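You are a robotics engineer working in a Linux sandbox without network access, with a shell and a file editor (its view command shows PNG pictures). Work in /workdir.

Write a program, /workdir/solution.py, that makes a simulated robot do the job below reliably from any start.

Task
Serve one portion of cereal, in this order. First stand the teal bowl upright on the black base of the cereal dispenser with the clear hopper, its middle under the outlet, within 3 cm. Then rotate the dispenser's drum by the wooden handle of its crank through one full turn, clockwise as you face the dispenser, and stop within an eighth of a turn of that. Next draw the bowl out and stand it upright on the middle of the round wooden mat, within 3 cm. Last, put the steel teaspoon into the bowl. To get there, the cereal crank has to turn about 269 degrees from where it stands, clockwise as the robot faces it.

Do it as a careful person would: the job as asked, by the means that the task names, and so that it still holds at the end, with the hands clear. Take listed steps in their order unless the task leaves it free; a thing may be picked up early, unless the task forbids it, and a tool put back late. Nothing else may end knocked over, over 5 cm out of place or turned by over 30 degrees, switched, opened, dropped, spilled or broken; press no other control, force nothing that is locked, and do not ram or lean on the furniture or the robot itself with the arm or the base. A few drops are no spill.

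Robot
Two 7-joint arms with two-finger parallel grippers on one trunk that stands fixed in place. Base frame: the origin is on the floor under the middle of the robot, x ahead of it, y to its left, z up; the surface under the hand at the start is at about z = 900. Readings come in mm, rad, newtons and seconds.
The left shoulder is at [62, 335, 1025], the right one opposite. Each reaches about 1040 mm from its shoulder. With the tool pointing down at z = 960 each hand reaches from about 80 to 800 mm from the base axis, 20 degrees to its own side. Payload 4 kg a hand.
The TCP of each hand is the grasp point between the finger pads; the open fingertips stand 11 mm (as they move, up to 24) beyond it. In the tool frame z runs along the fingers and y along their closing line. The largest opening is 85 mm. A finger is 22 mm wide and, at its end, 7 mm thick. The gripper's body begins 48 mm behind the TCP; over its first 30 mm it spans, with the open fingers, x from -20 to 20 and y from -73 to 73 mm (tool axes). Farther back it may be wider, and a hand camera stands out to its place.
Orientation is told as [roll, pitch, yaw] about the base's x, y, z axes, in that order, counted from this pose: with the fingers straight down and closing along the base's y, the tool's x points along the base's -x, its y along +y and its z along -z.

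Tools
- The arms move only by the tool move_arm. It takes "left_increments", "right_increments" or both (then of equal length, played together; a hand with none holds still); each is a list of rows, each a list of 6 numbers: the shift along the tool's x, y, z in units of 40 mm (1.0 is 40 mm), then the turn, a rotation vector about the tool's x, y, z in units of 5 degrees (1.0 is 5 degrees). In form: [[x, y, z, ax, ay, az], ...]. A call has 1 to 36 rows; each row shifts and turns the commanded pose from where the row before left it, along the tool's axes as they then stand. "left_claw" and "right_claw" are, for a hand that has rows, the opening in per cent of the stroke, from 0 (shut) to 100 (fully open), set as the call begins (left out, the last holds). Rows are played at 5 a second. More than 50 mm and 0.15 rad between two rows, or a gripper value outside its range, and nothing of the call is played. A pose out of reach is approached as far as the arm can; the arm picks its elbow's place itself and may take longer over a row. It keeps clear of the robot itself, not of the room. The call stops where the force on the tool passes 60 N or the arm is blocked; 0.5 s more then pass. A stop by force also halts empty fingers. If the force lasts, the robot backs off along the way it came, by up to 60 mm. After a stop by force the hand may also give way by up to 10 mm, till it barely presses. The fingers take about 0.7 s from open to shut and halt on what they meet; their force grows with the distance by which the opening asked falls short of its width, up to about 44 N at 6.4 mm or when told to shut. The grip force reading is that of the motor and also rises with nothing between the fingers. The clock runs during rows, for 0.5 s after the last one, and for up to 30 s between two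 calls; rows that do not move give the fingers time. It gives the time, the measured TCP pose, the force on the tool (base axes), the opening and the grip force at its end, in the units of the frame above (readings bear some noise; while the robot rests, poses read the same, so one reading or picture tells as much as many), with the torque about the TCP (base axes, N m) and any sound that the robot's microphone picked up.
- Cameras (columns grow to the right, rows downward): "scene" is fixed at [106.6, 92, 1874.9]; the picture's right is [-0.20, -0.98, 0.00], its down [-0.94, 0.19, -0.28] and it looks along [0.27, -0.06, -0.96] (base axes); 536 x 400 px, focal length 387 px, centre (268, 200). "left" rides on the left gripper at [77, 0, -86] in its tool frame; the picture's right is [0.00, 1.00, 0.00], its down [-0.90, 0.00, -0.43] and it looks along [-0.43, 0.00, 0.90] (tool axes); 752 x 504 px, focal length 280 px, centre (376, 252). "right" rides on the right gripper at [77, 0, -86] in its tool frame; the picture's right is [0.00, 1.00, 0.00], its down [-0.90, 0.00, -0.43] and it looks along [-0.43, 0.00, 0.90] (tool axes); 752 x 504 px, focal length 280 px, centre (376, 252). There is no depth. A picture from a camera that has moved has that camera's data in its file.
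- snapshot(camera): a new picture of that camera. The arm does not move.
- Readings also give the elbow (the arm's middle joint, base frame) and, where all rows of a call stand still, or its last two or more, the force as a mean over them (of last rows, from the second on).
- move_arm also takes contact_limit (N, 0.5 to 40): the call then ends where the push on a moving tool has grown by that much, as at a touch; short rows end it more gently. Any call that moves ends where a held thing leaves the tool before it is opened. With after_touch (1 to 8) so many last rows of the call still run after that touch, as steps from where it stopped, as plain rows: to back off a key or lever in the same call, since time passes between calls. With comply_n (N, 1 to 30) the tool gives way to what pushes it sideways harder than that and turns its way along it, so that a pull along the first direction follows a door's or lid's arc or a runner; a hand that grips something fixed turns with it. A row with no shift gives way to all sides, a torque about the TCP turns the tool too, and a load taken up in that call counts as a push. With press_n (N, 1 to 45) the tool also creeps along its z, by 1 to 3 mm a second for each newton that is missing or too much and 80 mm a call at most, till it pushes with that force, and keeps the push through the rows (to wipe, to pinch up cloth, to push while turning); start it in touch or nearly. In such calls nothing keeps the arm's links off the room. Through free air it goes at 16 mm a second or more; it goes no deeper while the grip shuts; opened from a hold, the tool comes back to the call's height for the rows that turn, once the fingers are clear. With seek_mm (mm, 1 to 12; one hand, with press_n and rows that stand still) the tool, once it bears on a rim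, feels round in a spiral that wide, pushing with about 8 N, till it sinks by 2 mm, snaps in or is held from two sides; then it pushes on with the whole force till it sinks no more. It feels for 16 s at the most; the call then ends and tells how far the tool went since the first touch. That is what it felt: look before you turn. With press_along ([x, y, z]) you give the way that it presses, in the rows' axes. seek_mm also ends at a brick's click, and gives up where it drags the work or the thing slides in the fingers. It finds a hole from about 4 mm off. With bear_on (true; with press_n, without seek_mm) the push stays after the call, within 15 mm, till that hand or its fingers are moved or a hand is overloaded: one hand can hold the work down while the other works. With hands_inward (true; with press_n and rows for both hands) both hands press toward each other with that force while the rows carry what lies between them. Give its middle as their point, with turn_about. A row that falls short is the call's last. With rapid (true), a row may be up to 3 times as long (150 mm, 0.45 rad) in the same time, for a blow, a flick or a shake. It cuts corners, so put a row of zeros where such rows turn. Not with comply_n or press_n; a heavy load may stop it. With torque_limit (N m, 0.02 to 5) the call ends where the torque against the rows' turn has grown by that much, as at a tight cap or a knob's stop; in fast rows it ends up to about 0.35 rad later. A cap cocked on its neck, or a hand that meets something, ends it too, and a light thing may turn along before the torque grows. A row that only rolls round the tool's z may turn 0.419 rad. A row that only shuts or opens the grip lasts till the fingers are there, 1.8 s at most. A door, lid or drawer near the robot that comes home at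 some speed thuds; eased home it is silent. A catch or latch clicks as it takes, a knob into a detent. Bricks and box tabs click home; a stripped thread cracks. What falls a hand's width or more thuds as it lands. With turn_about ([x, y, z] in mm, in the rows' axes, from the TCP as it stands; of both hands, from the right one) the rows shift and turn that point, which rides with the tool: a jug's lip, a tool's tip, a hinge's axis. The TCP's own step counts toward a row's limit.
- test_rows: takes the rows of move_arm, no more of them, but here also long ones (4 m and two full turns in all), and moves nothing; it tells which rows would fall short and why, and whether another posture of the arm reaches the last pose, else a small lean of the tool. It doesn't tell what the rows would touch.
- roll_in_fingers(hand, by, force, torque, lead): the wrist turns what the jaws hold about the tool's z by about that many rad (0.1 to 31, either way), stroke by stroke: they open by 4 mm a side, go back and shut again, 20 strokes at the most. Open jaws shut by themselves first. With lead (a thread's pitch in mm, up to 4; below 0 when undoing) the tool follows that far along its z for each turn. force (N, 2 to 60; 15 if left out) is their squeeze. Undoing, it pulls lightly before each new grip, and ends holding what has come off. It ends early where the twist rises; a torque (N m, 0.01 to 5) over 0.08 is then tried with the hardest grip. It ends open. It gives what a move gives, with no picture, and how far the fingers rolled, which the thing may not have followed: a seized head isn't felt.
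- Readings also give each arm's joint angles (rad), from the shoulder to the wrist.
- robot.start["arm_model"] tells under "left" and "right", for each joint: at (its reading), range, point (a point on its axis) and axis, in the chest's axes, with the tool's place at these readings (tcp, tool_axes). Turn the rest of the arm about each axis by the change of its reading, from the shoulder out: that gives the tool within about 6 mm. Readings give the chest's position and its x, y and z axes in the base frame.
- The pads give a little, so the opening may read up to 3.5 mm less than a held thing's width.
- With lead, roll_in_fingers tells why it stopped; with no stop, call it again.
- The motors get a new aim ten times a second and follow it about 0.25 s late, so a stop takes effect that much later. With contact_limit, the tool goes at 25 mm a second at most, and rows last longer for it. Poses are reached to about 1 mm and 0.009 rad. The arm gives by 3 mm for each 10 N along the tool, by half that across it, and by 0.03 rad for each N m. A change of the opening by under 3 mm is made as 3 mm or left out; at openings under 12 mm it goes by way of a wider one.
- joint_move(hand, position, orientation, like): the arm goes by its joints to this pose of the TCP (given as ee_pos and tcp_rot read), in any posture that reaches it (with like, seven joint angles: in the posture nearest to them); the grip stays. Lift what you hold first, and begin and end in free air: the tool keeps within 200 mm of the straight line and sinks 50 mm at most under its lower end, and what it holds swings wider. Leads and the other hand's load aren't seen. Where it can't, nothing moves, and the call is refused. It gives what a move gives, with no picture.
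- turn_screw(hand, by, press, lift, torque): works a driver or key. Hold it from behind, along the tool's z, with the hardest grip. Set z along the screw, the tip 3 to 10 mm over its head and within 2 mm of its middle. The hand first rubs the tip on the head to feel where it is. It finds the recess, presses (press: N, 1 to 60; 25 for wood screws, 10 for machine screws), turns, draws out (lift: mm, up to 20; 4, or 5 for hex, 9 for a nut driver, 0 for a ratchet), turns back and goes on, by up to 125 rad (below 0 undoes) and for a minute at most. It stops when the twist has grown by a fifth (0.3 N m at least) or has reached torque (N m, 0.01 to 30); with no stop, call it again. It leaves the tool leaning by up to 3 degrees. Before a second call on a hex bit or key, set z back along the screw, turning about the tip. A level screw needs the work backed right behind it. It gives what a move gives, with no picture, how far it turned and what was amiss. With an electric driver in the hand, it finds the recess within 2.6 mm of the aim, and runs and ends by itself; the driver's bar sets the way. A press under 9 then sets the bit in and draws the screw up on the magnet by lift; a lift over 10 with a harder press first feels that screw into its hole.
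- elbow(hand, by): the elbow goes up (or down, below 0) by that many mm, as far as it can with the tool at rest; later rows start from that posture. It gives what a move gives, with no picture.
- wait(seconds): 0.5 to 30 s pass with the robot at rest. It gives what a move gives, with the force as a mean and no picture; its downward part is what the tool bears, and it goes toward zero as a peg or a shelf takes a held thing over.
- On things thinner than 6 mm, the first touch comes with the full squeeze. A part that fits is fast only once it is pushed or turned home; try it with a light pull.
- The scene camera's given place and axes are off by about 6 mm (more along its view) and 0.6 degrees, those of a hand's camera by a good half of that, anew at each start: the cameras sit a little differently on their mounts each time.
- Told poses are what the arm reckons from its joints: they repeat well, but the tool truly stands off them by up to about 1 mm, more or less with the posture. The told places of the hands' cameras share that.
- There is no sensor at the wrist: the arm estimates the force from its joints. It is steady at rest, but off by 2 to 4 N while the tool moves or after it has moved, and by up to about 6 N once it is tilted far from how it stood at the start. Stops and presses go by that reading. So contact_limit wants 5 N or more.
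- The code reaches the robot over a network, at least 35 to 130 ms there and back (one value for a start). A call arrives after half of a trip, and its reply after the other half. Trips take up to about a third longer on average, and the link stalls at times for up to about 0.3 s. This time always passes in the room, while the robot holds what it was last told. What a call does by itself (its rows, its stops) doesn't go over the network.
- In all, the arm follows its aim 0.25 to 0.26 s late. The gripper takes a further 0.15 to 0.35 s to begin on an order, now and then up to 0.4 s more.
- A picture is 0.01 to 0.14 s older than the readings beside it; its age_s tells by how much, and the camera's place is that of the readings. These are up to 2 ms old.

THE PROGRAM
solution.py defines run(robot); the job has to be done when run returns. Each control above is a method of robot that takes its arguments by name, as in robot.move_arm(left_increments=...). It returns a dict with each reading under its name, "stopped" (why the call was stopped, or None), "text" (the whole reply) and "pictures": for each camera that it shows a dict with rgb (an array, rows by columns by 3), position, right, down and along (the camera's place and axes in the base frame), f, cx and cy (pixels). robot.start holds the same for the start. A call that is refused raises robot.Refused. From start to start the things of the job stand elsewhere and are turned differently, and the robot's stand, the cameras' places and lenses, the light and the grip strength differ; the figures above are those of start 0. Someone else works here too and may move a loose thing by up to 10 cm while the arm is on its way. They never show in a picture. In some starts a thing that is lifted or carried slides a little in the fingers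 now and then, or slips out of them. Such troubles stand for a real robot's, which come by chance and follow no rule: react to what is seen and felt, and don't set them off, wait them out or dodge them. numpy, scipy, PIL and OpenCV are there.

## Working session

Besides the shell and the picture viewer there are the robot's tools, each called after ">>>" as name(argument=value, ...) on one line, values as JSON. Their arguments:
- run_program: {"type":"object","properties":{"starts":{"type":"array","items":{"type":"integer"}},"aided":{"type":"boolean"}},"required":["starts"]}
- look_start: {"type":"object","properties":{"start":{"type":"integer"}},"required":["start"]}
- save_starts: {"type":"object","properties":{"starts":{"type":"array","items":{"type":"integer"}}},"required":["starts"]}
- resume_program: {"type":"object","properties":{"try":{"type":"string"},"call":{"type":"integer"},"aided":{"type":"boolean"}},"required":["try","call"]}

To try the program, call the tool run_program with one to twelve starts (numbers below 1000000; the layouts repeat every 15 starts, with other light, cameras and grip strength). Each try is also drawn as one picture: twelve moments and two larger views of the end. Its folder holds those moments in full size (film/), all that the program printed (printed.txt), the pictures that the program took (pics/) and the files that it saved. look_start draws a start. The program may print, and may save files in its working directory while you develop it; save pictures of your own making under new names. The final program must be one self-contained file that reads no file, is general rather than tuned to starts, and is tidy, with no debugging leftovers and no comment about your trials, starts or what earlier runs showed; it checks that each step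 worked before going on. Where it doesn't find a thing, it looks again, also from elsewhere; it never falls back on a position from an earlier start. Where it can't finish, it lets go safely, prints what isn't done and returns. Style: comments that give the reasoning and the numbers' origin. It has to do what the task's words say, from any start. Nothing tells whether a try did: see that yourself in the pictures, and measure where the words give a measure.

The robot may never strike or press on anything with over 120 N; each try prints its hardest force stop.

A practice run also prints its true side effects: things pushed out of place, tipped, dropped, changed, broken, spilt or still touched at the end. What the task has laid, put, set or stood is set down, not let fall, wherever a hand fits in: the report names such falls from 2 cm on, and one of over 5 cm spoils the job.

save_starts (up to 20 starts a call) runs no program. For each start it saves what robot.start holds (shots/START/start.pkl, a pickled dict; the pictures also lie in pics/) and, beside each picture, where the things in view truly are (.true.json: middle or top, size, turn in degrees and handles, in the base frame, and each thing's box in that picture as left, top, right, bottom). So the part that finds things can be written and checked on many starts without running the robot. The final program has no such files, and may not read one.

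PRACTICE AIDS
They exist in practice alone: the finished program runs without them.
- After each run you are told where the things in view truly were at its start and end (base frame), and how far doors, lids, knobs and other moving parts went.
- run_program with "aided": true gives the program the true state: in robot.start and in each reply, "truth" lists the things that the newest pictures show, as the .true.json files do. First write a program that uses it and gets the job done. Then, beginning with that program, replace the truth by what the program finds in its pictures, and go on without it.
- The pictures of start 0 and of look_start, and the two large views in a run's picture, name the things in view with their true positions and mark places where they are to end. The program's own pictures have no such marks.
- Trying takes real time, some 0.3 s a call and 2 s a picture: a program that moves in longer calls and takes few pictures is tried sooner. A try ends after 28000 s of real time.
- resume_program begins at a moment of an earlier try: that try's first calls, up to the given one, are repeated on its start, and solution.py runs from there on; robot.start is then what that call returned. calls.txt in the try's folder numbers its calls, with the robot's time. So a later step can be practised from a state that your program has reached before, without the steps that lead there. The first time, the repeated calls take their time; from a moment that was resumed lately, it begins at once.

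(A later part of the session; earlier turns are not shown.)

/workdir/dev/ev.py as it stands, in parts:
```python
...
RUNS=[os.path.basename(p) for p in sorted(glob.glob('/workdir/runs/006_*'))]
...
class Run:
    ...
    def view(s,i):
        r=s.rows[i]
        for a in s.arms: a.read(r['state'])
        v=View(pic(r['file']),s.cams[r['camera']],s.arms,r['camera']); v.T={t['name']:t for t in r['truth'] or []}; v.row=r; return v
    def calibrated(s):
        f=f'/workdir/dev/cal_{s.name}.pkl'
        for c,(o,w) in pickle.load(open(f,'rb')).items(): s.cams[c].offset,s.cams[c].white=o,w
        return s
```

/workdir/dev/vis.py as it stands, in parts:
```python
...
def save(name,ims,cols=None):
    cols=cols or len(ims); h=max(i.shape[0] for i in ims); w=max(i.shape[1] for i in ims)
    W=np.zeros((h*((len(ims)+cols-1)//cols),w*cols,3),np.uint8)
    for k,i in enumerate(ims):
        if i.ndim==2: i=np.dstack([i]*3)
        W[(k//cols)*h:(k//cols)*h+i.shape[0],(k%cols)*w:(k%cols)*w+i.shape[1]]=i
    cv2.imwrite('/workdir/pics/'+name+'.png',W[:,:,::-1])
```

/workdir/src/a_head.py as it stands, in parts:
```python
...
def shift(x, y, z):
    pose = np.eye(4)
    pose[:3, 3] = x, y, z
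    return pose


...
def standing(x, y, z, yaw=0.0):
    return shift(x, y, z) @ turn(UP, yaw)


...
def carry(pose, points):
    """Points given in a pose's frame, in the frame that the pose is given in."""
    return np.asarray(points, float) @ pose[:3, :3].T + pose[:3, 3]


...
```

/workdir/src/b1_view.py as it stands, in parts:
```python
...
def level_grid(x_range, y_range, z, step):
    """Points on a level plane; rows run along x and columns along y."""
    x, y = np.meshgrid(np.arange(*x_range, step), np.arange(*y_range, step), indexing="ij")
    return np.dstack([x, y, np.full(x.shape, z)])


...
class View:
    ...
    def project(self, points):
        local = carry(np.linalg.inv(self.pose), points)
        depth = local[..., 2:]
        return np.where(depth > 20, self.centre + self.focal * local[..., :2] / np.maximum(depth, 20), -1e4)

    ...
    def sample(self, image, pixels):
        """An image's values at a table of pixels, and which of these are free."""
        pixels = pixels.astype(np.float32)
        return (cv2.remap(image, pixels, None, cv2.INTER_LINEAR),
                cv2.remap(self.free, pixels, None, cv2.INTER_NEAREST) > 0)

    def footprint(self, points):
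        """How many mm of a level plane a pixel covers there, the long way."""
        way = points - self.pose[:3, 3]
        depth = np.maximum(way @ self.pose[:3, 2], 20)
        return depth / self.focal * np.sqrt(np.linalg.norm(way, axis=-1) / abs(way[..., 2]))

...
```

```bash
cd /workdir && cat src/d_job.py src/z_debug.py src/b_stub.py
```

```text
# ------------------------------------------------------------------ the job

ATTEMPTS = 6  # per step
LANE = -175.0  # here, in front of the dispenser, the bowl's rim is clear of the base and crank
CARRY_Z = BASE_Z + 9  # the bowl travels just high enough to clear the base and the mat
# Held level, the bowl would bring the hand's upper knuckle against the drum housing. Tipped
# 16 degrees toward the hand it leaves some 15 mm there, and its far rim 10 mm under the outlet.
TIP = radians(16)
BOWL_GAP, CRANK_GAP, SPOON_GAP = 30.0, 52.0, 28.0  # openings before the grip
SPOON_HOLD = 80.0  # the spoon is held here, from its tip: the fingers then still fit in the bowl
SPOON_RISE = radians(30)  # so steeply it lies between the bowl's bottom and its rim
RIM_BALLS = np.column_stack([ring(RIM_R - 3, RIM_Z - 3, 24), np.full(24, 3)])
EMPTY_GAP = 1.2  # shut fingers read 0 when empty, 2.7 on the bowl's wall and 7 on the spoon


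def rim_grip(side, tip=0.0):
    """The tool in the frame of a bowl whose x axis points to the hand; side is the camera's.

    The pads take the top 26 mm of the wall, whose middle lies at radius 64.6 and height 47.3.
    """
    along = -np.array([sin(WALL_LEAN + tip), 0, cos(WALL_LEAN + tip)])
    return frame(np.array([64.6, 0, 47.3]) - (TIPS - 13) * along, along, side * Y)


def bowl_at(x, y, z, yaw, tip):
    """A bowl that would stand at x, y, z, tipped about the edge of its foot toward the hand."""
    return standing(x, y, z, yaw) @ shift(FOOT_R, 0, 0) @ turn(Y, tip) @ shift(-FOOT_R, 0, 0)


def spoon_at(x, y, z, yaw, rise):
    """The spoon's frame moved to where it is held, with its handle raised by an angle."""
    return standing(x, y, z, yaw) @ turn(Y, -rise)


def backed(pose, distance):
    return pose @ shift(0, 0, -distance)


def raised(pose, height):
    return shift(0, 0, height) @ pose


class Job:
    def __init__(self, robot):
        self.robot = robot
        self.room = Room()
        self.arms = Arm(robot, "left"), Arm(robot, "right")
        self.eyes = Eyes(robot, self.room, self.arms)
        self.survey_views = []
        self.crank_start = None

    # ---------------------------------------------------------- getting about

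    def other(self, arm):
        return self.arms[arm is self.arms[0]]

    def spacing(self, arm, track):
        """How far the arm keeps from the other one in these postures."""
        others, other_radii = self.other(arm).balls(self.other(arm).joints)
        return min((np.linalg.norm(centres[:, None] - others, axis=2) - radii[:, None] - other_radii).min()
                   for centres, radii in map(arm.balls, track))

    def clearance(self, arm, joints):
        return min(self.room.clearance(*arm.balls(joints)), self.spacing(arm, [joints]))

    def rest_pose(self, arm):
        """High over the counter's front and aside, the camera outside and looking in."""
        return frame((310, arm.sign * 290, self.room.top + 400), (0.38, -arm.sign * 0.28, -1), arm.sign * Y)

    def route(self, arm, goal):
        """Postures that lead clear of everything to the goal, straight or by stops; or None."""
        need = min(35, self.clearance(arm, arm.joints) - 3, self.clearance(arm, goal) - 3)

        def clear(a, b):
            track = np.linspace(a, b, 3 + int(abs(b - a).max() / 0.15))
            return all(self.clearance(arm, joints) > need for joints in track)

        def stops():
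            yield []
            lifted = [arm.solve(joints, raised(arm.chain(joints)[0], 130)) for joints in (arm.joints, goal)]
            yield from (lifted[1:], lifted[:1], lifted)
            # Failing that, the shortest of many detours to the sides of the straight way.
            spread = np.random.default_rng(0).normal(0, 0.6, (120, 7))
            for stop in sorted((arm.joints + goal) / 2 + spread, key=lambda stop: (
                    np.linalg.norm(stop - arm.joints) + np.linalg.norm(stop - goal))):
                yield [stop]

        for between in stops():
            legs = list(zip([arm.joints, *between], [*between, goal]))
            if (all(stop is not None and arm.margin(stop) > 0.1 for stop in between)
                    and all(clear(a, b) for a, b in legs)):
                # In pieces of 0.8 rad a joint move has no cause to leave the way checked here.
                return [joints for a, b in legs for joints in
                        np.linspace(a, b, 2 + int(abs(b - a)[:6].max() / 0.8))[1:]]
        return None

    def track(self, arm, joints, path, margin, need):
        """The postures along a path, if it starts with the needed room and the links stay clear."""
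        if self.room.clearance(*arm.balls(joints)) < need:
            return None
        track = arm.follow(joints, path, margin)
        for centres, radii in map(arm.balls, (track or [])[::2]):
            if self.room.clearance(centres[:Arm.LINK_BALLS], radii[:Arm.LINK_BALLS], False) < 20:
                return None
        return track

    def begin(self, options, need=15.0):
        """Bring a hand to the start of the first option (arm, path, ...) that it can follow whole."""
        for margin, count in ((0.25, 60), (0.06, 400)):
            for option in itertools.islice(options(), count):
                arm, path = option[:2]
                for joints in arm.postures(path[0])[:10]:
                    track = self.track(arm, joints, path, margin, need)
                    if not track:
                        continue
                    if len(path) > 1 and self.spacing(arm, track) < 50:
                        self.make_way(self.other(arm))
                    route = self.spacing(arm, track) > 30 and self.route(arm, track[0])
                    if not route:
                        continue
                    for stop in route:
                        arm.swing(stop)
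                    if arm.reaches(path):
                        return option
                    break
        raise Trouble("no way was found that the arms can go")

    def go(self, arm, pose):
        if np.linalg.norm(arm.pose - pose) > 5:
            self.begin(lambda: [(arm, [pose])])

    def rest(self, *arms):
        for arm in sorted(arms or self.arms, key=lambda arm: arm.pose[2, 3]):  # the busy one first
            self.go(arm, self.rest_pose(arm))

    def make_way(self, arm):
        """Turn a resting arm outward about its shoulder."""
        shoulder = shift(*arm.points[1])
        self.go(arm, shoulder @ turn(UP, arm.sign * radians(65)) @ np.linalg.inv(shoulder) @ self.rest_pose(arm))

    def withdraw(self, arm):
        """Draw the open fingers back off what they held, then out by the roomiest way."""
        first = backed(arm.pose, 38)
        ways = [UP, -arm.pose[:3, 2], UP - arm.pose[:3, 2]]
        if self.room.dispenser is not None:
            ways += [unit(way) - self.room.dispenser[:3, 0] for way in ways]
        best, balls = None, hand_balls(arm.gap)
        for way in ways:
            path = straight([arm.pose, first, shift(*110 * unit(way)) @ first], 20, 1)
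            room = sum(min(self.room.sweep([pose], balls), 60) for pose in path)
            if arm.follow(arm.joints, path, 0.03) and (best is None or room > best[0]):
                best = room, path
        arm.move(best[1] if best else [first], step=25)

    def look_at(self, target, distance, directions, arms=None):
        """A picture of the target from the first (azimuth, elevation) that a hand can take up."""
        def options():
            for azimuth, elevation in directions:
                toward = carry(turn(UP, azimuth) @ turn(Y, -elevation), X)
                sight = frame(target + distance * toward, -toward, carry(turn(UP, azimuth + pi / 2), X))
                for arm in arms or sorted(self.arms, key=lambda arm: -arm.sign * target[1]):
                    # Turned 10 degrees, the target lies mid-way in what the fingers leave free.
                    poses = [sight @ turn(UP, roll) @ turn(Y, radians(10)) @ shift(*-HAND_CAMERA)
                             for roll in np.arange(6) * pi / 3]
                    for pose in sorted(poses, key=lambda pose: -pose[:3, 0] @ arm.pose[:3, 0]):
                        yield arm, [pose]
        return self.eyes.look(self.begin(options, need=35.0)[0].side)

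    # ---------------------------------------------------------- finding things

    def survey(self):
        """Look over the counter from several poses, calibrate, and find what stands on it."""
        room, eyes = self.room, self.eyes
        views = eyes.first_views()
        for arm in self.arms:
            # 400 mm up the hands are above everything on the counter, whose tallest is 362.
            x, y, _ = arm.pose[:3, 3]
            lifted = shift(min(x, 330) - x, 0, 0) @ raised(arm.pose, room.top + 400 - arm.pose[2, 3])
            arm.move([shift(0, 0, 60) @ arm.pose, lifted], rest=0, strict=False)
        self.rest(self.arms[1])
        for arm in self.arms:
            for x, y, lean, yaw in ((400, 110, 15, 90), (320, 150, 24, 10)):
                self.go(arm, shift(x, arm.sign * y, room.top + 400) @ turn(Y, -radians(lean))
                        @ turn(UP, arm.sign * radians(yaw)) @ turn(Y, pi))
                views += eyes.look(arm.side)
            self.rest(arm)
        views += eyes.look("left", "right", "scene")
        eyes.calibrate(views)
        self.survey_views = views
        room.dispenser, room.crank = eyes.dispenser(views)
        room.crock, room.press = eyes.crock(views), eyes.press(views)
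        self.crank_start = room.crank
        self.measure_dispenser()
        self.crank_start = room.crank

    def measure_dispenser(self):
        """Look at the dispenser from front left and front right; returns these views."""
        room, views = self.room, []
        front = math.atan2(*-room.dispenser[1::-1, 0])
        for arm in self.arms:
            directions = [(front - arm.sign * radians(azimuth), radians(elevation))
                          for elevation in (40, 50, 30) for azimuth in (35, 20, 50, 5)]
            views += self.look_at(carry(room.dispenser, [-60, 0, 80]), 320, directions, [arm])
            self.rest(arm)
        room.dispenser, room.crank = self.eyes.dispenser(views, room.dispenser)
        return views

    def find(self, finder, name):
        """Find a thing with both hands at rest; failing that, from further places."""
        self.rest()
        views = self.eyes.look("left", "right", "scene")
        found = finder(views)
        for x, y in ((-230, 0), (-260, 250), (-260, -250), (-30, 0)):
            if found is not None:
                break
            front = math.atan2(*-self.room.dispenser[1::-1, 0])
            directions = [(front + radians(turned), radians(55)) for turned in (0, 30, -30)]
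            views += self.look_at(carry(self.room.dispenser, [x, y, 0]), 400, directions)
            self.rest()
            found = finder(views)
        if found is None:
            raise Trouble(f"the {name} is nowhere to be seen")
        return found

    def find_bowl(self):
        bowl = self.find(self.eyes.bowl, "bowl")
        self.room.bowl = bowl[:3, 3]
        return bowl

    # ---------------------------------------------------------- the bowl

    def at_dispenser(self, place):
        x, y, _ = carry(np.linalg.inv(self.room.dispenser), place)
        return x > LANE + 20 and abs(y) < BASE_HALF + FOOT_R

    def bowl_holds(self, arm, side, place):
        """The ways (cost, yaw, tip) in which a hand has room to hold a bowl standing there."""
        front = math.atan2(*-self.room.dispenser[1::-1, 0])
        under = self.at_dispenser(place)
        holds, balls = [], hand_balls(BOWL_GAP)
        tip = TIP if under else 0.0
        for turned in np.radians(range(-60, 61, 10) if under else range(-140, 141, 20)):
            open_hand = standing(*place, front + turned) @ rim_grip(side, tip)
            lifted = raised(bowl_at(*place, front + turned, tip) @ rim_grip(side), 9)
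            free = self.room.sweep([lifted, open_hand, backed(open_hand, 40)], balls, False)
            postures = arm.postures(open_hand) if free > 0 else []
            if postures:
                # From the front the hand stays clear of things at the sides that it has not seen.
                cost = 0.6 * abs(turned) - min(free, 20) / 6 - 2 * min(arm.margin(postures[0]), 0.4)
                holds.append((cost + arm.crossing(place), front + turned, tip))
        return holds

    def bowl_keys(self, source, target, first, last, via):
        """Key rows of a carry: in and out of the dispenser straight, between them by a via."""
        room, height = self.room, self.room.top + CARRY_Z
        lanes = []
        for place, hold in ((source, first), (target, last)):
            y = carry(np.linalg.inv(room.dispenser), place)[1]
            lanes.append([[*carry(room.dispenser, [LANE, y, 0])[:2], height, *hold]]
                         if self.at_dispenser(place) else [])
        if lanes[0] and lanes[1] and first == last:
            lanes = [[], []]
        middle = [] if via is None else [[*carry(room.dispenser, via)[:2], height,
                                          (first[0] + last[0]) / 2, 0]]
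        return [[*source[:2], height, *first], *lanes[0], *middle, *lanes[1], [*target[:2], height, *last]]

    def passable(self, bowls, grip):
        """Whether bowl and hand keep 20 mm from everything; less near the ends and the dispenser."""
        free = np.minimum(self.room.along(bowls, RIM_BALLS, False),
                          self.room.along([bowl @ grip for bowl in bowls], hand_balls(0), False))
        for bowl, room in zip(bowls, free):
            need = min(min(free[end], 10) - 3 + apart(bowl[:3, 3], bowls[end][:3, 3]) / 5 for end in (0, -1))
            if room < min(need, 2 if self.at_dispenser(bowl[:3, 3]) else 20):
                return False
        return True

    def bowl_options(self, source, target):
        pairs = []
        for arm, side in itertools.product(self.arms, (1, -1)):
            for a, b in itertools.product(*(self.bowl_holds(arm, side, place) for place in (source, target))):
                if abs(a[1] - b[1]) < radians(150):
                    pairs.append((a[0] + b[0] + 0.5 * abs(a[1] - b[1]), arm, side, a[1:], b[1:]))
        pairs.sort(key=lambda pair: pair[0])
        vias = [None] + [(x, y, 0) for x in (-210, -260, -310, -350) for y in (110, 0, -110)]

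        def options():
            for _, arm, side, first, last in pairs[:400]:
                grip = rim_grip(side)
                for via in vias:
                    keys = self.bowl_keys(source, target, first, last, via)
                    bowls = [bowl_at(*key) for key in blend(keys, 25, 0.15)]
                    if self.passable(bowls, grip):
                        hand = standing(*source, first[0]) @ rim_grip(side, first[1])
                        above = raised(backed(hand, 90), 0 if first[1] else 40)
                        path = straight([above, above, backed(hand, 45), hand, bowls[0] @ grip], 40, 0.15)
< truncated lines 296-367 >
...AP)

    def free_bowl(self, arm):
        """After trouble: stand the bowl, if it is still held, on level ground, and open the hand."""
        if EMPTY_GAP < arm.gap < 15:
            x = carry(np.linalg.inv(self.room.dispenser), arm.pose[:3, 3])[0]
            if self.at_dispenser(arm.pose[:3, 3] + RIM_R * self.room.dispenser[:3, 0]):
                way = min(0, LANE - FOOT_R - x) * self.room.dispenser[:3, 0]
                arm.move([shift(*way) @ arm.pose], step=12, touch=20)
            self.set_down(arm, CARRY_Z + 15)
        arm.fingers(BOWL_GAP)

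    def bowl_under_outlet(self):
        # 6 mm toward the front, a fifth of what is allowed, leave the hand that much more room.
        self.move_bowl(carry(self.room.dispenser, [-6, 0, BASE_Z]), lambda target: self.eyes.look('left', 'right', 'scene') and target)
        self.rest()
        bowl = self.eyes.bowl(self.measure_dispenser())
        self.check_bowl(bowl, carry(self.room.dispenser, [0, 0, BASE_Z]), 20, "the outlet")

    def check_bowl(self, bowl, place, tolerance, name):
        if bowl is None:
            raise Trouble("the bowl is not to be seen")
        self.room.bowl = bowl[:3, 3]
        off, tilt = apart(bowl[:3, 3], place), math.degrees(math.acos(min(1, bowl[2, 2])))
        if off > tolerance or tilt > 6:
            raise Trouble(f"the bowl stands {off:.0f} mm from {name} and leans {tilt:.0f} degrees")
        print(f"The bowl stands {off:.0f} mm from {name}.")

    def place_on_mat(self, mat):
        """The mat's middle, or up to 12 mm off it where the rim would come too near a neighbour."""
        places = [mat + offset for radius in (0, 6, 12) for offset in ring(radius, 0, 8)]
        return max(places, key=lambda place: min(self.room.sweep([raised(shift(*place), 11)], RIM_BALLS, False), 18)
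                   - 0.3 * apart(place, mat))

    def bowl_onto_mat(self):
        room = self.room
        room.mat = self.find(self.eyes.mat, "mat")

        def renew(target):
            mat = self.eyes.mat(self.eyes.look("left", "right", "scene"), room.mat)
            if mat is None or apart(mat, room.mat) < 10:
                return target
            room.mat = mat
            return self.place_on_mat(mat)
        self.move_bowl(self.place_on_mat(room.mat), renew)
        self.check_mat()

    def check_mat(self):
        room = self.room
        self.rest()
        views = self.eyes.look("left", "right", "scene")
        mat = self.eyes.mat(views, room.mat)
        room.mat = room.mat if mat is None else mat
        self.check_bowl(self.eyes.bowl(views), room.mat, 22, "the mat's middle")

    # ---------------------------------------------------------- the crank

    def crank_pose(self, angle, roll):
        """The tool round the handle's outer 33 mm, turning with it. At roll 0 the camera lies
        outward and the fingers shut along the handle's way."""
        outward = handle_place(angle + roll, 0) - AXLE_Z * UP
        return self.room.dispenser @ frame(handle_place(angle, HANDLE_END + 10), X, outward)

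    def crank_arc(self, goal, roll):
        count = 2 + int(abs(goal - self.room.crank) / 0.1)
        return [self.crank_pose(angle, roll) for angle in np.linspace(self.room.crank, goal, count)]

    def crank_done(self):
        """How far the crank has come from its first stand, counted from -45 to 315 degrees."""
        return (self.room.crank - self.crank_start + pi / 4) % (2 * pi) - pi / 4

    def turn_crank(self):
        room = self.room
        self.rest()
        left_to_turn = CRANK_TURN - self.crank_done()

        def options():
            for off, half, arm in itertools.product((0, -20, 20, -40, 40, -65, 65, 90), (0, 180), self.arms[::-1]):
                roll = radians(off + half)
                arc = self.crank_arc(room.crank + left_to_turn, roll)
                ends = backed(arc[0], 70), backed(arc[-1], 70)
                # The hand's own grip on the handle is no collision: only its body counts.
                if room.sweep(arc + list(ends), hand_balls(CRANK_GAP)[hand_balls(0)[:, 2] < -30]) > 8:
                    yield arm, [ends[0], backed(arc[0], 45), *arc[::2], arc[-1], ends[1]], roll
        arm, _, roll = self.begin(options)
        arm.fingers(CRANK_GAP)
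        self.eyes.look(arm.side, self.other(arm).side)
        arc = self.crank_arc(room.crank + left_to_turn, roll)
        try:
            arm.move([backed(arc[0], 45)], rest=0)
            if arm.move([arc[0]], step=12, touch=8):
                raise Trouble("the fingers met the crank before they were round its handle")
            # The handle is 20 mm thick; a little under that gives the lightest grip, about 20 N.
            arm.fingers(17.5)
            if not 18.5 < arm.gap < 26:
                raise Trouble("the fingers did not shut on the crank's handle")
            arm.move(arc)
            room.crank += left_to_turn
        finally:
            arm.fingers(CRANK_GAP)
            arm.move([backed(arm.pose, 70)], step=20)
            self.rest()
            self.eyes.bowl(self.measure_dispenser())
        done = math.degrees(self.crank_done())
        if abs(self.crank_done() - CRANK_TURN) > radians(15):
            raise Trouble(f"the crank has turned {done:.0f} degrees")
        print(f"The crank has turned {done:.0f} degrees.")

    # ---------------------------------------------------------- the spoon

    def spoon_keys(self, spoon, yaw, via):
        """Key rows from the counter into the bowl: low across, head down over the rim, then in."""
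        room = self.room
        held, first = carry(spoon, [SPOON_HOLD, 0, 0]), math.atan2(*spoon[1::-1, 0])
        inside = carry(standing(*room.bowl, yaw), [36, 0, 0])
        # 45 mm clears the low things on a counter, such as a brush. The lowered head hangs 35 mm
        # under the fingers.
        low, high = room.top + 45, room.bowl[2] + RIM_Z + 35 + 10
        keys = [[*held, first, 0], [*held[:2], low, first, 0]]
        if via is not None:
            keys.append([*carry(room.dispenser, via)[:2], low, first, 0])
        away = np.array(keys[-1][:2]) - room.bowl[:2]
        if np.linalg.norm(away) > 165:
            keys.append([*room.bowl[:2] + 165 * unit(away), low, yaw, 0])
        else:
            keys.append([*keys[-1][:2], high - 35, first, 0])
        # In the end the head is on the cereal, 12 mm over the bottom, and the handle just over the rim.
        return keys + [[*keys[-1][:2], high, yaw, SPOON_RISE], [*inside[:2], high, yaw, SPOON_RISE],
                       [*inside[:2], room.bowl[2] + 46, yaw, SPOON_RISE]]

    def spoon_options(self, spoon):
        room, first = self.room, math.atan2(*spoon[1::-1, 0])
        choices, balls = [], hand_balls(SPOON_GAP)
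        for side, lean in itertools.product((1, -1), np.radians([0, 12, -12, 24, -24, 36, -36])):
            # The lower corner of the 22 mm wide fingertips comes to the counter.
            grip = (shift(0, 0, 11 * abs(sin(lean))) @ turn(Y, lean) @ frame((0, 0, TIPS), -UP, side * X))
            hand = spoon @ shift(SPOON_HOLD, 0, 0) @ grip
            above = raised(hand, 110)
            at_spoon = room.sweep([hand, raised(hand, 55), above], balls)
            for arm in self.arms if at_spoon > 3 else ():
                if not (arm.postures(hand) and arm.postures(above)):
                    continue
                for yaw in first + np.radians(range(-240, 241, 30)):
                    ends = [spoon_at(*key) @ grip for key in self.spoon_keys(spoon, yaw, None)[-2:]]
                    at_bowl = room.sweep(ends, balls, False)
                    if at_bowl > 10 and arm.postures(ends[0]):
                        cost = (0.4 * abs(yaw - first) + 5 * abs(lean) + 2 * (1 + ends[0][2, 2])
                                - min(at_spoon, 25) / 6 - min(at_bowl, 40) / 20
                                + arm.crossing(room.bowl) + arm.crossing(spoon[:3, 3]))
                        choices.append((cost, arm, grip, yaw, min(at_spoon, at_bowl)))
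        choices.sort(key=lambda choice: choice[0])
        y = carry(np.linalg.inv(room.dispenser) @ spoon, [SPOON_HOLD, 0, 0])[1]
        vias = [None] + [(x, share * y, 0) for x in (-220, -280, -340) for share in (1, 0.5)]
        tips = np.array([[-SPOON_HOLD, 0, 3, 3], [SPOON_LENGTH - SPOON_HOLD, 0, 3, 3]])

        def options():
            for _, arm, grip, yaw, at_ends in choices:
                for via in vias:
                    places = [spoon_at(*key) for key in blend(self.spoon_keys(spoon, yaw, via), 35, 0.2)]
                    path = [place @ grip for place in places]
                    if (room.sweep(path, balls, False) > min(20, at_ends - 3)
                            and room.sweep(places[2:], tips, False) > 8):
                        yield arm, [raised(path[0], 110), raised(path[0], 55), *path], grip, yaw, via
                        break
        return options

    def spoon_into_bowl(self):
        room = self.room
        self.rest()
        spoon = self.eyes.spoon(self.eyes.look("left", "right", "scene"))
        for _ in range(4):
            arm, path, grip, yaw, via = self.begin(self.spoon_options(spoon))
            arm.fingers(SPOON_GAP)
            planned = spoon
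            for height in (None, 50):
                if height:
                    arm.move([raised(spoon @ shift(SPOON_HOLD, 0, 0) @ grip, height)], step=25)
                spoon = self.eyes.spoon(self.eyes.look(arm.side), spoon)
                if np.linalg.norm(spoon - planned) > 12:
                    break
            else:
                break
            arm.move([path[0]])
        yaw += math.atan2(*spoon[1::-1, 0]) - math.atan2(*planned[1::-1, 0])
        keys = self.spoon_keys(spoon, yaw, via)
        hand = spoon_at(*keys[0]) @ grip
        try:
            arm.move([raised(hand, 9)], step=15)
            touched = arm.move([raised(hand, -5)], step=1.5, rest=0, touch=5)
            sunk = arm.pose[2, 3] - hand[2, 3]
            log('touch', touched, sunk)
            arm.move([raised(arm.pose, 1.5)], rest=1)
            arm.fingers(0)
            self.eyes.look(arm.side)
            if not 3 < arm.gap < 14:
                raise Trouble("the fingers did not shut on the spoon's handle")
            arm.move([spoon_at(*key) @ grip for key in blend(keys[:2], 8, 0.1)])
            self.eyes.look(arm.side, self.other(arm).side)
            arm.move([spoon_at(*key) @ grip for key in blend(keys[1:-1], 25, 0.12)])
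            self.eyes.look(arm.side, self.other(arm).side)
            touched = arm.move([spoon_at(*key) @ grip for key in blend(keys[-2:], 4, 0.07)], touch=6)
        finally:
            arm.fingers(20)
            self.withdraw(arm)
        self.eyes.look(arm.side)
        for arm in self.arms:
            self.rest()
            back = math.atan2(*(arm.points[1] - room.bowl)[1::-1])
            self.look_at(room.bowl + 30 * UP, 280, [(back + radians(a), radians(e)) for e in (70, 60, 50) for a in (0, 30, -30)], [arm])
        self.rest()


def run(robot):
    job = Job(robot)
    steps = (("look over the counter", job.survey),
             ("stand the bowl under the outlet", job.bowl_under_outlet),
             ("turn the crank", job.turn_crank),
             ("stand the bowl on the mat", job.bowl_onto_mat),
             ("put the spoon into the bowl", job.spoon_into_bowl))
    for index, (name, step) in enumerate(steps):
        for _ in range(ATTEMPTS):
            try:
                log('STEP', name)
                step()
                break
            except Trouble as trouble:
                print(f"Trying to {name}: {trouble}.")
                log('TROUBLE', trouble)
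        else:
            print("Not done:", "; ".join(name for name, _ in steps[index:]))
            return
    print("Done.")


# ---- development wrapper
import json, time, sys
def log(*a):
    with open('log.txt','a') as f: print(*a,file=f)
class Spy:
    def __init__(s,r): s.r=r; s.start=r.start; s.Refused=r.Refused; s.n=0; s.t0=time.time(); s.last=r.start
    def __getattr__(s,name):
        def call(**k):
            s.n+=1
            who=' '.join(f.f_code.co_name for f in [sys._getframe(i) for i in (3,2)])
            try: r=getattr(s.r,name)(**k)
            except s.Refused as e:
                log(s.n,name,'REFUSED',e); raise
            if name=='snapshot':
                p=r['pictures'][k['camera']]
                with open('views.jsonl','a') as f:
                    f.write(json.dumps(dict(n=s.n,camera=k['camera'],who=who,step=getattr(log,'step',''),position=list(map(float,p['position'])),truth=r.get('truth'),
                        state={a:b for a,b in s.last.items() if a.startswith(('left_','right_')) or a=='t'}),default=lambda a:a.tolist())+'\n')
                T={t['name']:t for t in r.get('truth') or []}
                log(s.n,'snap',k['camera'],*[(n[-5:],T[n]['centre'],T[n].get('tilt',T[n].get('now'))) for n in ('cereal bowl','teaspoon') if n in T])
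            elif name=='test_rows': log(s.n,'test',r['text'][:300])
            else:
                s.last=r; h=k.get('hand') or ('left' if 'left_increments' in k else 'right')
                log(s.n,name,who,h,'t',r['t'],'real',round(time.time()-s.t0),r[h+'_ee_pos'],'F',r[h+'_ft_force'],'gap',r[h+'_finger_gap'],'q',np.round(r[h+'_joint angles'],1).tolist(),
                    ('dq %.2f'%abs(np.array(k['like'])-r[h+'_joint angles']).max()) if 'like' in k else '',(r['stopped'] or '')[:110],*[f'{a}={b}' for a,b in r.items() if 'sound' in a or 'heard' in a])
            return r
        return call
_run=run
def run(robot): _run(Spy(robot))
HAND_CAMERA = np.array([77.0, 0.0, -86.0])
class Eyes:
    def __init__(s,robot,room,arms): s.robot,s.room,s.arms=robot,room,arms; s.T={}; s.note(robot.start)
    def note(s,r):
        for t in r['truth']: s.T[t['name']]=t
    def first_views(s): return [1,2]
    def look(s,*cams):
        for c in cams: s.note(s.robot.snapshot(camera=c))
        return list(cams)
    def calibrate(s,v): pass
    def dispenser(s,v,g=None):
        t=s.T['spot under the cereal dispenser']; c=s.T['cereal crank']
        return standing(*t['top'][:2],900,radians(t['yaw']+90)),radians(c['now'])
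    def crock(s,v):
        t=s.T.get('crock spigot'); yaw=s.T['spot under the cereal dispenser']['yaw']
        return t and standing(*t['pivot'][:2],900,radians(yaw+90))@shift(160,0,0)
    def press(s,v):
        t=s.T.get('sandwich press plate')
        return t and standing(*t['handles'][0][:2],900,radians(s.T['spot under the cereal dispenser']['yaw']+90))@shift(160,0,0)
    def bowl(s,v,g=None):
        t=s.T['cereal bowl']; return shift(*t['centre'][:2],t['foot_top_z'][0])
    def held_bowl(s,v,g): return g
    def mat(s,v,g=None): return np.array([*s.T['trivet']['centre'][:2],910.])
    def spoon(s,v,g=None):
        t=s.T['teaspoon']; return standing(*t['centre'][:2],900,radians(t['yaw']+180))@shift(-74,0,0)
```

```bash
cd /workdir && sed -n 228,315p src/d_job.py
```

```text
        return bowl

    # ---------------------------------------------------------- the bowl

    def at_dispenser(self, place):
        x, y, _ = carry(np.linalg.inv(self.room.dispenser), place)
        return x > LANE + 20 and abs(y) < BASE_HALF + FOOT_R

    def bowl_holds(self, arm, side, place):
        """The ways (cost, yaw, tip) in which a hand has room to hold a bowl standing there."""
        front = math.atan2(*-self.room.dispenser[1::-1, 0])
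        under = self.at_dispenser(place)
        holds, balls = [], hand_balls(BOWL_GAP)
        tip = TIP if under else 0.0
        for turned in np.radians(range(-60, 61, 10) if under else range(-140, 141, 20)):
            open_hand = standing(*place, front + turned) @ rim_grip(side, tip)
            lifted = raised(bowl_at(*place, front + turned, tip) @ rim_grip(side), 9)
            free = self.room.sweep([lifted, open_hand, backed(open_hand, 40)], balls, False)
            postures = arm.postures(open_hand) if free > 0 else []
            if postures:
                # From the front the hand stays clear of things at the sides that it has not seen.
                cost = 0.6 * abs(turned) - min(free, 20) / 6 - 2 * min(arm.margin(postures[0]), 0.4)
                holds.append((cost + arm.crossing(place), front + turned, tip))
        return holds

    def bowl_keys(self, source, target, first, last, via):
        """Key rows of a carry: in and out of the dispenser straight, between them by a via."""
        room, height = self.room, self.room.top + CARRY_Z
        lanes = []
        for place, hold in ((source, first), (target, last)):
            y = carry(np.linalg.inv(room.dispenser), place)[1]
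            lanes.append([[*carry(room.dispenser, [LANE, y, 0])[:2], height, *hold]]
                         if self.at_dispenser(place) else [])
        if lanes[0] and lanes[1] and first == last:
            lanes = [[], []]
        middle = [] if via is None else [[*carry(room.dispenser, via)[:2], height,
                                          (first[0] + last[0]) / 2, 0]]
        return [[*source[:2], height, *first], *lanes[0], *middle, *lanes[1], [*target[:2], height, *last]]

    def passable(self, bowls, grip):
        """Whether bowl and hand keep 20 mm from everything; less near the ends and the dispenser."""
        free = np.minimum(self.room.along(bowls, RIM_BALLS, False),
                          self.room.along([bowl @ grip for bowl in bowls], hand_balls(0), False))
        for bowl, room in zip(bowls, free):
            need = min(min(free[end], 10) - 3 + apart(bowl[:3, 3], bowls[end][:3, 3]) / 5 for end in (0, -1))
            if room < min(need, 2 if self.at_dispenser(bowl[:3, 3]) else 20):
                return False
        return True

    def bowl_options(self, source, target):
        pairs = []
        for arm, side in itertools.product(self.arms, (1, -1)):
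            for a, b in itertools.product(*(self.bowl_holds(arm, side, place) for place in (source, target))):
                if abs(a[1] - b[1]) < radians(150):
                    pairs.append((a[0] + b[0] + 0.5 * abs(a[1] - b[1]), arm, side, a[1:], b[1:]))
        pairs.sort(key=lambda pair: pair[0])
        vias = [None] + [(x, y, 0) for x in (-210, -260, -310, -350) for y in (110, 0, -110)]

        def options():
            for _, arm, side, first, last in pairs[:400]:
                grip = rim_grip(side)
                for via in vias:
                    keys = self.bowl_keys(source, target, first, last, via)
                    bowls = [bowl_at(*key) for key in blend(keys, 25, 0.15)]
                    if self.passable(bowls, grip):
                        hand = standing(*source, first[0]) @ rim_grip(side, first[1])
                        above = raised(backed(hand, 90), 0 if first[1] else 40)
                        path = straight([above, above, backed(hand, 45), hand, bowls[0] @ grip], 40, 0.15)
                        yield arm, path + [bowl @ grip for bowl in bowls], side, first, last, via
                        break
        return options

    def bowl_in_hand(self, arm, side):
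        """The tool's pose in the frame of the bowl that it holds, measured afresh."""
        if arm.gap < EMPTY_GAP:
            raise Trouble("the bowl is not in the fingers")
        bowl = self.eyes.held_bowl(self.eyes.look(arm.side), arm.pose @ np.linalg.inv(rim_grip(side)))
        if bowl is None:
            raise Trouble("the bowl is not seen in the fingers")
        bowl = frame(bowl[:3, 3], bowl[:3, 2], arm.pose[:3, 3] - bowl[:3, 3])
        return np.linalg.inv(bowl) @ arm.pose

    def move_bowl(self, target, renew):
        """Take the bowl by its rim and stand it at the target; renew() gives the target afresh."""
        room = self.room
        bowl = self.find_bowl()
        for _ in range(4):
            source = room.bowl
```

```bash
cd /workdir && cat dev/ev.py dev/t_spoon.py dev/vis.py dev/t_cal.py dev/t_show.py; ls runs; ls runs/006_start16 | head -20; ls runs/006_start16/pics | wc -l; cat dev/t_bowl.py
```

```text
"""Offline helpers: build Views from a run's pictures."""
import sys,os,json,pickle,glob,numpy as np,cv2,time
sys.path.insert(0,'/workdir/dev')
from data import *; from vis import save
src=''.join(open(f).read() for f in ['/workdir/src/a_head.py',*sorted(glob.glob('/workdir/src/b[0-9]_*.py')),'/workdir/src/c_arm.py'])
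exec(compile(src,'src','exec'),globals())
RUNS=[os.path.basename(p) for p in sorted(glob.glob('/workdir/runs/006_*'))]
class R0:
    start=pickle.load(open('/workdir/shots/0/start.pkl','rb'))
class Run:
    def __init__(s,name):
        s.name=name; s.rows=run_views(name); s.arms=Arm(R0,'left'),Arm(R0,'right'); s.cams={c:Camera() for c in('left','right','scene')}
        s.T={}
        for r in s.rows[:9]:
            for t in r['truth'] or []: s.T.setdefault(t['name'],t)
    def view(s,i):
        r=s.rows[i]
        for a in s.arms: a.read(r['state'])
        v=View(pic(r['file']),s.cams[r['camera']],s.arms,r['camera']); v.T={t['name']:t for t in r['truth'] or []}; v.row=r; return v
    def calibrated(s):
        f=f'/workdir/dev/cal_{s.name}.pkl'
        for c,(o,w) in pickle.load(open(f,'rb')).items(): s.cams[c].offset,s.cams[c].white=o,w
        return s
from ev import *
from t_bowl import groups
np.set_printoptions(suppress=True,precision=2,linewidth=200)
def maps(views,grid,step):
    sp=lev=sh=col=cnt=0
    D=lambda mm: cv2.getStructuringElement(cv2.MORPH_ELLIPSE,(int(mm/step)|1,)*2)
    for v in views:
        L,free=v.sample(v.logs(),v.project(grid)); L=blur(L,0.7)
        g=L.mean(2); free=cv2.erode(free.astype(np.uint8),D(9)).astype(np.float32)
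        w=free/np.maximum(v.footprint(grid),1.2).astype(np.float32)**2
        plain=ramp(np.abs(blur(L-g[...,None],1.5/step)).max(2),.14,.07)
        s=np.minimum(cv2.morphologyEx(g,cv2.MORPH_BLACKHAT,D(7.5)),.3)
        h=np.minimum(cv2.morphologyEx(cv2.morphologyEx(g,cv2.MORPH_CLOSE,D(7.5)),cv2.MORPH_TOPHAT,D(30)),.6)
        sp=sp+w*s*plain; sh=sh+w*h*plain; col=col+w*(1-plain); cnt=cnt+w
    c=cnt+1e-3
    return sp/c,sh/c,col/c,(cnt>0).astype(np.float32)
def kernels(yaw,step):
    r=np.arange(-int(100/step),int(100/step)+1)*step; a,b=np.meshgrid(r,r,indexing='ij')
    x=a*cos(yaw)+b*sin(yaw)+68; y=b*cos(yaw)-a*sin(yaw)
    head=(np.hypot((x-21.5)/21.5,y/14.5)-1)*17; stem=np.maximum(abs(y)-4.75,np.maximum(43-x,x-136)); d=np.minimum(head,stem)
    soft=lambda t: np.clip(t/step+.5,0,1)
    ringm=soft(d-2.5)*soft(14-d)
    K=[soft(-stem-2),soft(-head-2),ringm*(y>0)*(x>40),ringm*(y<0)*(x>40),ringm*(x<=40)]
    return [(k/k.sum()).astype(np.float32) for k in K]
def terms(M,yaw,step):
    sp,sh,col,seen=M; st,hd,l,r,hr=kernels(yaw,step); F=lambda im,k: cv2.filter2D(im,-1,k,borderType=cv2.BORDER_CONSTANT)
    e=0.006; fl=np.minimum(F(sp,l),F(sp,r))
    return np.array([np.log((fl+e)/(F(sp,st)+e)),np.log((F(sp,hr)+e)/(F(sp,hd)+e)),F(sh,hd-hr),F(col+1-seen,st),F(col+1-seen,hd),fl])
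W=np.array([1,.5,5,-3,-2,0])
def search(views,grid,step,yaws):
    M=maps(views,grid,step); best=np.full(grid.shape[:2],-9.); by=np.zeros(best.shape); bt=np.zeros((6,)+best.shape)
    for yaw in yaws:
        T=terms(M,yaw,step); s=np.tensordot(W,T,1); m=s>best; best[m]=s[m]; by[m]=yaw; bt[:,m]=T[:,m]
    return M,best,by,bt
if __name__=='__main__':
  ims=[]
  for n in (sys.argv[1:] or RUNS):
    r=Run(n).calibrated(); G=[('survey',list(range(7))),('rest',[4,5,6])]
    G+=[('end',ids) for w,ids in groups(r) if w=='spoon_into_bowl' and len(ids)==3][:1]
    for w,ids in G:
        V=[r.view(i) for i in ids]; t=V[-1].T.get('teaspoon') or r.T['teaspoon']; step=1.5
        S=standing(*t['centre'][:2],903,radians(t['yaw']+180))@shift(-6,0,0); grid=level_grid((150,850),(-600,400),903,step); t0=time.time()
        M,best,by,bt=search(V,grid,step,np.radians(range(0,360,6)))
        near=np.linalg.norm(grid-S[:3,3],axis=2)<45; o=[]
        for m in (near,~near):
            i=np.unravel_index(np.where(m,best,-9).argmax(),best.shape); o.append((best[i],carry(np.linalg.inv(S),grid[i])[:2].round(),np.degrees(wrap(by[i]-radians(t['yaw']+180))).round(),bt[:,i[0],i[1]]))
        print(n[-2:],w,'%.2f'%o[0][0],*o[0][1:],'| %.2f'%o[1][0],o[1][1],o[1][3],'%.0fs'%(time.time()-t0))
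        if w=='rest' and len(ims)<6: ims.append(np.clip(np.dstack([M[0]*2000,M[1]*600,M[2]*200]),0,255).astype(np.uint8)[::-1,::-1])
  save('m',ims,3)
import numpy as np, json, cv2
def load(path):
    d=json.load(open(path+'.json')); d={k:np.array(v) if isinstance(v,list) else v for k,v in d.items()}
    d['rgb']=cv2.imread(path+'.png')[:,:,::-1].copy(); return d
def proj(p,X):
    D=np.asarray(X,float)-p['position']; z=D@p['along']
    return np.stack([p['cx']+p['f']*(D@p['right'])/z,p['cy']+p['f']*(D@p['down'])/z],-1)
def plane(p,o,a,b,ra,rb,res=0.4,grid=20,gain=1.0):
    A=np.arange(ra[0],ra[1],res); B=np.arange(rb[1],rb[0],-res)
    X=np.array(o,float)+A[None,:,None]*np.array(a,float)+B[:,None,None]*np.array(b,float)
    uv=proj(p,X).astype(np.float32)-0.5
    im=cv2.remap(p['rgb'],uv[...,0],uv[...,1],cv2.INTER_CUBIC)
    im=(255*(im/255.)**gain).astype(np.uint8); ov=im.copy()
    for v in range(int(np.ceil(ra[0]/grid))*grid,int(ra[1]),grid):
        c=int((v-ra[0])/res); cv2.line(ov,(c,0),(c,len(B)),(0,255,0),1); cv2.putText(im,str(v),(c+1,12),0,.38,(255,255,0)); cv2.putText(ov,str(v),(c+1,12),0,.38,(255,255,0))
    for v in range(int(np.ceil(rb[0]/grid))*grid,int(rb[1]),grid):
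        c=int((rb[1]-v)/res); cv2.line(ov,(0,c),(len(A),c),(0,255,0),1); cv2.putText(im,str(v),(0,c-2),0,.38,(255,255,0)); cv2.putText(ov,str(v),(0,c-2),0,.38,(255,255,0))
    return cv2.addWeighted(im,.7,ov,.3,0)
def save(name,ims,cols=None):
    cols=cols or len(ims); h=max(i.shape[0] for i in ims); w=max(i.shape[1] for i in ims)
    W=np.zeros((h*((len(ims)+cols-1)//cols),w*cols,3),np.uint8)
    for k,i in enumerate(ims):
        if i.ndim==2: i=np.dstack([i]*3)
        W[(k//cols)*h:(k//cols)*h+i.shape[0],(k%cols)*w:(k%cols)*w+i.shape[1]]=i
    cv2.imwrite('/workdir/pics/'+name+'.png',W[:,:,::-1])
from ev import *
for n in (sys.argv[1:] or RUNS):
    r=Run(n); V=[r.view(i) for i in range(min(7,len(r.rows)))]
    V+=[View(pic(f'/workdir/runs/{n}/pics/000_{c}.png'),r.cams[c],[],c) for c in ()]
    t=time.time(); top=calibrate(V,900.); res=calibrate.res
    print(n,len(V),'top %.1f'%top,'n',len(res)//2,'mad %.2f px p95 %.2f'%(np.median(abs(res)),np.percentile(abs(res),95)),*[k.offset[:3,3].round(1) for k in r.cams.values()])
    pickle.dump({c:(k.offset,k.white) for c,k in r.cams.items()},open(f'/workdir/dev/cal_{n}.pkl','wb'))
from ev import *
r=Run(sys.argv[1]).calibrated()
if len(sys.argv)==2:
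    for i,x in enumerate(r.rows): print(i,x['n'],x['camera'],x['who'],end=' | ')
else:
    ims=[]
    for i in map(int,sys.argv[2:]):
        v=r.view(i); a=v.rgb.copy(); a[v.free==0,0]=np.minimum(a[v.free==0,0].astype(int)+50,255); ims.append(cv2.resize(a,None,fx=.75,fy=.75,interpolation=cv2.INTER_AREA))
    save('m',ims,3)
002_start3
003_start14
004_start13
005_start0
005_start4
006_start16
006_start17
006_start18
006_start20
006_start21
006_start22
006_start23
006_start24
006_start25
006_start26
006_start27
006_start29
007_start16
007_start17
007_start18
007_start20
007_start24
007_start25
calls.txt
film
film.png
log.txt
pics
printed.txt
solution.py
views.jsonl
178
from ev import *
np.set_printoptions(suppress=True,precision=1,linewidth=200)
def groups(r):
    rows=r.rows; i=7; out=[]
    while i<len(rows):
        w=rows[i]['who']
        if 'measure_dispenser' in w or 'spoon_into_bowl look_at' in w: k=2
        elif [x['camera'] for x in rows[i:i+3]]==['left','right','scene']: k=3
        else: k=1
        out.append((w.split()[-1],list(range(i,min(i+k,len(rows)))))); i+=k
    return out
if __name__=='__main__':
  ALL={}
  for n in (sys.argv[1:] or RUNS):
    r=Run(n).calibrated(); E=Eyes(None,Room(),r.arms)
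    for w,ids in groups(r):
        if w in('turn_crank','<lambda>') or (w=='spoon_into_bowl' and len(ids)<3): continue
        V=[r.view(i) for i in ids]; T={}
        for v in V: T.update(v.T)
        b=T.get('cereal bowl')
        if not b: continue
        if w=='bowl_in_hand':
            v=V[0]; arm=r.arms[v.side=='right']; tool=arm.pose
            G=lambda side: frame(np.array([64.6,0,47.3])+11*np.array([sin(WALL_LEAN),0,cos(WALL_LEAN)]),-np.array([sin(WALL_LEAN),0,cos(WALL_LEAN)]),side*Y)
            g=min([tool@np.linalg.inv(G(s)) for s in (1,-1)],key=lambda g:np.linalg.norm(g[:3,3]-b['centre'])); o=E.held_bowl(V,g,tool)
        elif w=='move_bowl': o=E.bowl(V,shift(*np.array(b['centre'])+[6,-5,-29.5]))
        elif w=='renew': o=False
        else: o=E.bowl(V)
        if o is None: print(n,w,ids,'NONE',fit_outlines.q)
        elif o is not False:
            e=np.append(carry(o,[0,0,29.5])-b['centre'],np.degrees(np.arccos(o[2,2]))-b['tilt']); ALL.setdefault(w,[]).append(np.append(e,[fit_outlines.q[0][0],fit_outlines.q[1][0]*100]))
            if abs(e).max()>4.5: print(n,w,ids,e,fit_outlines.q[0],fit_outlines.q[1]*100)
        if len(ids)==3 and 'trivet' in T:
            m=np.array(T['trivet']['centre'])+[0,0,5.]; on=apart(m,b['centre'])<60
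            o=E.mat(V,m+[3,-3,0] if on or w=='renew' else None); k='mat-under' if on else 'mat'
            if o is None: print(n,k,w,ids,'NONE',fit_outlines.q)
            else:
                ALL.setdefault(k,[]).append(np.append(o-m,[0,fit_outlines.q[0][0],fit_outlines.q[1][0]*100]))
                if abs(o-m).max()>3: print(n,k,w,ids,o-m,fit_outlines.q)
  for k,a in ALL.items(): a=np.array(a); print(k,len(a),'mean',a.mean(0),'sd',a.std(0),'min',a.min(0)[4:])
```

```bash
cd /workdir && sed -n 310,368p src/d_job.py; cat dev/data.py; cd dev; python t_show.py 006_start16
```

```text
    def move_bowl(self, target, renew):
        """Take the bowl by its rim and stand it at the target; renew() gives the target afresh."""
        room = self.room
        bowl = self.find_bowl()
        for _ in range(4):
            source = room.bowl
            arm, _, side, first, last, via = self.begin(self.bowl_options(source, target))
            arm.fingers(BOWL_GAP)
            views = []
            # Someone may move the bowl while the hand comes: look from afar and from close by.
            for distance in (None, 45):
                hand = frame(bowl[:3, 3], bowl[:3, 2], carry(turn(UP, first[0]), X)) @ rim_grip(side, first[1])
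                if distance:
                    arm.move([backed(hand, distance)], step=25)
                views += self.eyes.look(arm.side)
                seen = self.eyes.bowl(views[-1:], bowl)
                if seen is None or apart(seen[:3, 3], source) > 15:
                    break
                bowl = seen
            else:
                break
            if distance:
                self.withdraw(arm)
            bowl = self.find_bowl()
        else:
            raise Trouble("the bowl does not stay where it was seen")
        hand = frame(bowl[:3, 3], bowl[:3, 2], carry(turn(UP, first[0]), X)) @ rim_grip(side, first[1])
        try:
            if arm.move([hand], step=12, touch=10):
                raise Trouble("the fingers met something above the bowl's rim")
            arm.fingers(0)
            if arm.gap < EMPTY_GAP:
                raise Trouble("the fingers shut beside the bowl's rim")
            room.bowl = None
            keys = self.bowl_keys(bowl[:3, 3], target, first, last, via)
            grip = rim_grip(side)
            arm.move([bowl_at(*keys[0]) @ grip], step=7)
            # The bowl may slide in the fingers, so it is measured before every leg.
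            for index in range(1, len(keys)):
                grip = self.bowl_in_hand(arm, side)
                if index == len(keys) - 1:
                    keys[-1][:2] = (target := renew(target))[:2]
                arm.move([bowl_at(*key) @ grip for key in blend(keys[index - 1:index + 1], 18, 0.07)], step=19)
            grip = self.bowl_in_hand(arm, side)
            arm.move([raised(bowl_at(*target, *last) @ grip, 6)], step=8)
            self.set_down(arm, 14)
            room.bowl = target
            arm.move([standing(*target, last[0]) @ rim_grip(side, last[1])], step=6, rest=0)
        except Trouble:
            self.free_bowl(arm)
            raise
        finally:
            self.withdraw(arm)

    def set_down(self, arm, depth):
        """Lower what is held until it is felt to stand, by at most the depth, and let go."""
        arm.move([raised(arm.pose, -depth)], step=2.5, rest=0, touch=5)
        arm.fingers(BOWL_GAP)

"""Load a run's pictures with their truth and robot state."""
import json,glob,os,numpy as np,cv2
def pic(path):
    d=json.load(open(path[:-4]+'.json')); d['rgb']=cv2.imread(path)[:,:,::-1].copy(); return d
def run_views(run):
    files=sorted(glob.glob(f'/workdir/runs/{run}/pics/*.png'),key=lambda p:(int(os.path.basename(p).split('_')[0]),p))
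    rows=[json.loads(l) for l in open(f'/workdir/runs/{run}/views.jsonl')]
    files=[f for f in files if not os.path.basename(f).startswith('000')]
    for f,r in zip(files,rows):
        assert r['camera'] in f,(f,r['camera']); r['file']=f
    return rows[:len(files)]
0 5 left run survey | 1 7 left run survey | 2 11 right run survey | 3 13 right run survey | 4 16 left run survey | 5 17 right run survey | 6 18 scene run survey | 7 21 left measure_dispenser look_at | 8 26 right measure_dispenser look_at | 9 29 left find_bowl find | 10 30 right find_bowl find | 11 31 scene find_bowl find | 12 39 right bowl_under_outlet move_bowl | 13 41 right bowl_under_outlet move_bowl | 14 45 right move_bowl bowl_in_hand | 15 47 right move_bowl bowl_in_hand | 16 48 left move_bowl <lambda> | 17 49 right move_bowl <lambda> | 18 50 scene move_bowl <lambda> | 19 52 right move_bowl bowl_in_hand | 20 68 left measure_dispenser look_at | 21 76 right measure_dispenser look_at | 22 85 left run turn_crank | 23 86 right run turn_crank | 24 102 left measure_dispenser look_at | 25 110 right measure_dispenser look_at | 26 113 left bowl_onto_mat find | 27 114 right bowl_onto_mat find | 28 115 scene bowl_onto_mat find | 29 116 left find_bowl find | 30 117 right find_bowl find | 31 118 scene find_bowl find | 32 128 left bowl_onto_mat move_bowl | 33 130 left bowl_onto_mat move_bowl | 34 134 left move_bowl bowl_in_hand | 35 136 left move_bowl bowl_in_hand | 36 137 left move_bowl renew | 37 138 right move_bowl renew | 38 139 scene move_bowl renew | 39 141 left move_bowl bowl_in_hand | 40 154 left bowl_onto_mat check_mat | 41 155 right bowl_onto_mat check_mat | 42 156 scene bowl_onto_mat check_mat | 43 157 left run spoon_into_bowl | 44 158 right run spoon_into_bowl | 45 159 scene run spoon_into_bowl | 46 164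 left run spoon_into_bowl | 47 166 left run spoon_into_bowl | 48 171 left run spoon_into_bowl | 49 176 left run spoon_into_bowl | 50 177 right run spoon_into_bowl | 51 178 scene run spoon_into_bowl | 52 184 left run spoon_into_bowl | 53 186 left run spoon_into_bowl | 54 191 left run spoon_into_bowl | 55 196 left run spoon_into_bowl | 56 197 right run spoon_into_bowl | 57 198 scene run spoon_into_bowl | 58 206 left run spoon_into_bowl | 59 208 left run spoon_into_bowl | 60 213 left run spoon_into_bowl | 61 222 left run spoon_into_bowl | 62 223 right run spoon_into_bowl | 63 224 scene run spoon_into_bowl | 64 231 left run spoon_into_bowl | 65 233 left run spoon_into_bowl | 66 238 left run spoon_into_bowl | 67 245 left run spoon_into_bowl | 68 246 right run spoon_into_bowl | 69 247 scene run spoon_into_bowl | 70 254 left run spoon_into_bowl | 71 256 left run spoon_into_bowl | 72 261 left run spoon_into_bowl | 73 268 left run spoon_into_bowl | 74 269 right run spoon_into_bowl | 75 270 scene run spoon_into_bowl | 76 278 left run spoon_into_bowl | 77 280 left run spoon_into_bowl | 78 285 left run spoon_into_bowl | 79 287 left run spoon_into_bowl | 80 288 right run spoon_into_bowl | 81 290 left run spoon_into_bowl | 82 291 right run spoon_into_bowl | 83 295 left run spoon_into_bowl | 84 301 left spoon_into_bowl look_at | 85 306 right spoon_into_bowl look_at | 
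```

View /workdir/start0/pics/000_scene.png

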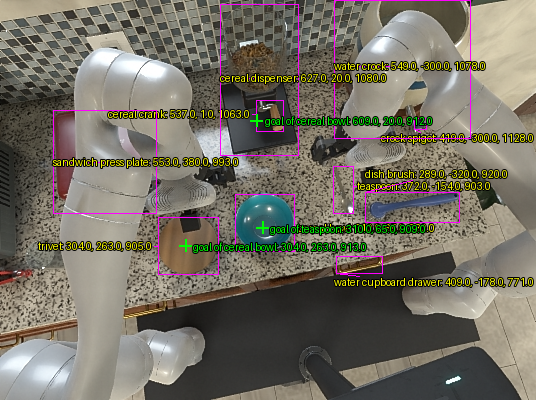

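```bash
cd /workdir/dev && cat > t_crop.py <<'E'
from ev import *
ims=[]
for n in RUNS:
    r=Run(n).calibrated(); t=r.T['teaspoon']; S=standing(*t['centre'][:2],903,radians(t['yaw']+180))@shift(-74,0,0)
    g=carry(S,level_grid((-45,45),(-25,165),0,1.0)[...,[1,0,2]])
    for i in (0,1,2,3,4,5,6):
        v=r.view(i); a,f=v.sample(v.rgb,v.project(g)); a=a.copy(); a[~f]//=3
        cv2.putText(a,'%s/%d %.1f'%(n[-2:],i,v.footprint(S[:3,3])),(2,10),0,.35,(255,255,0)); ims.append(a)
save('m',ims,7)
E
python t_crop.py
```

```text
(no output)
```

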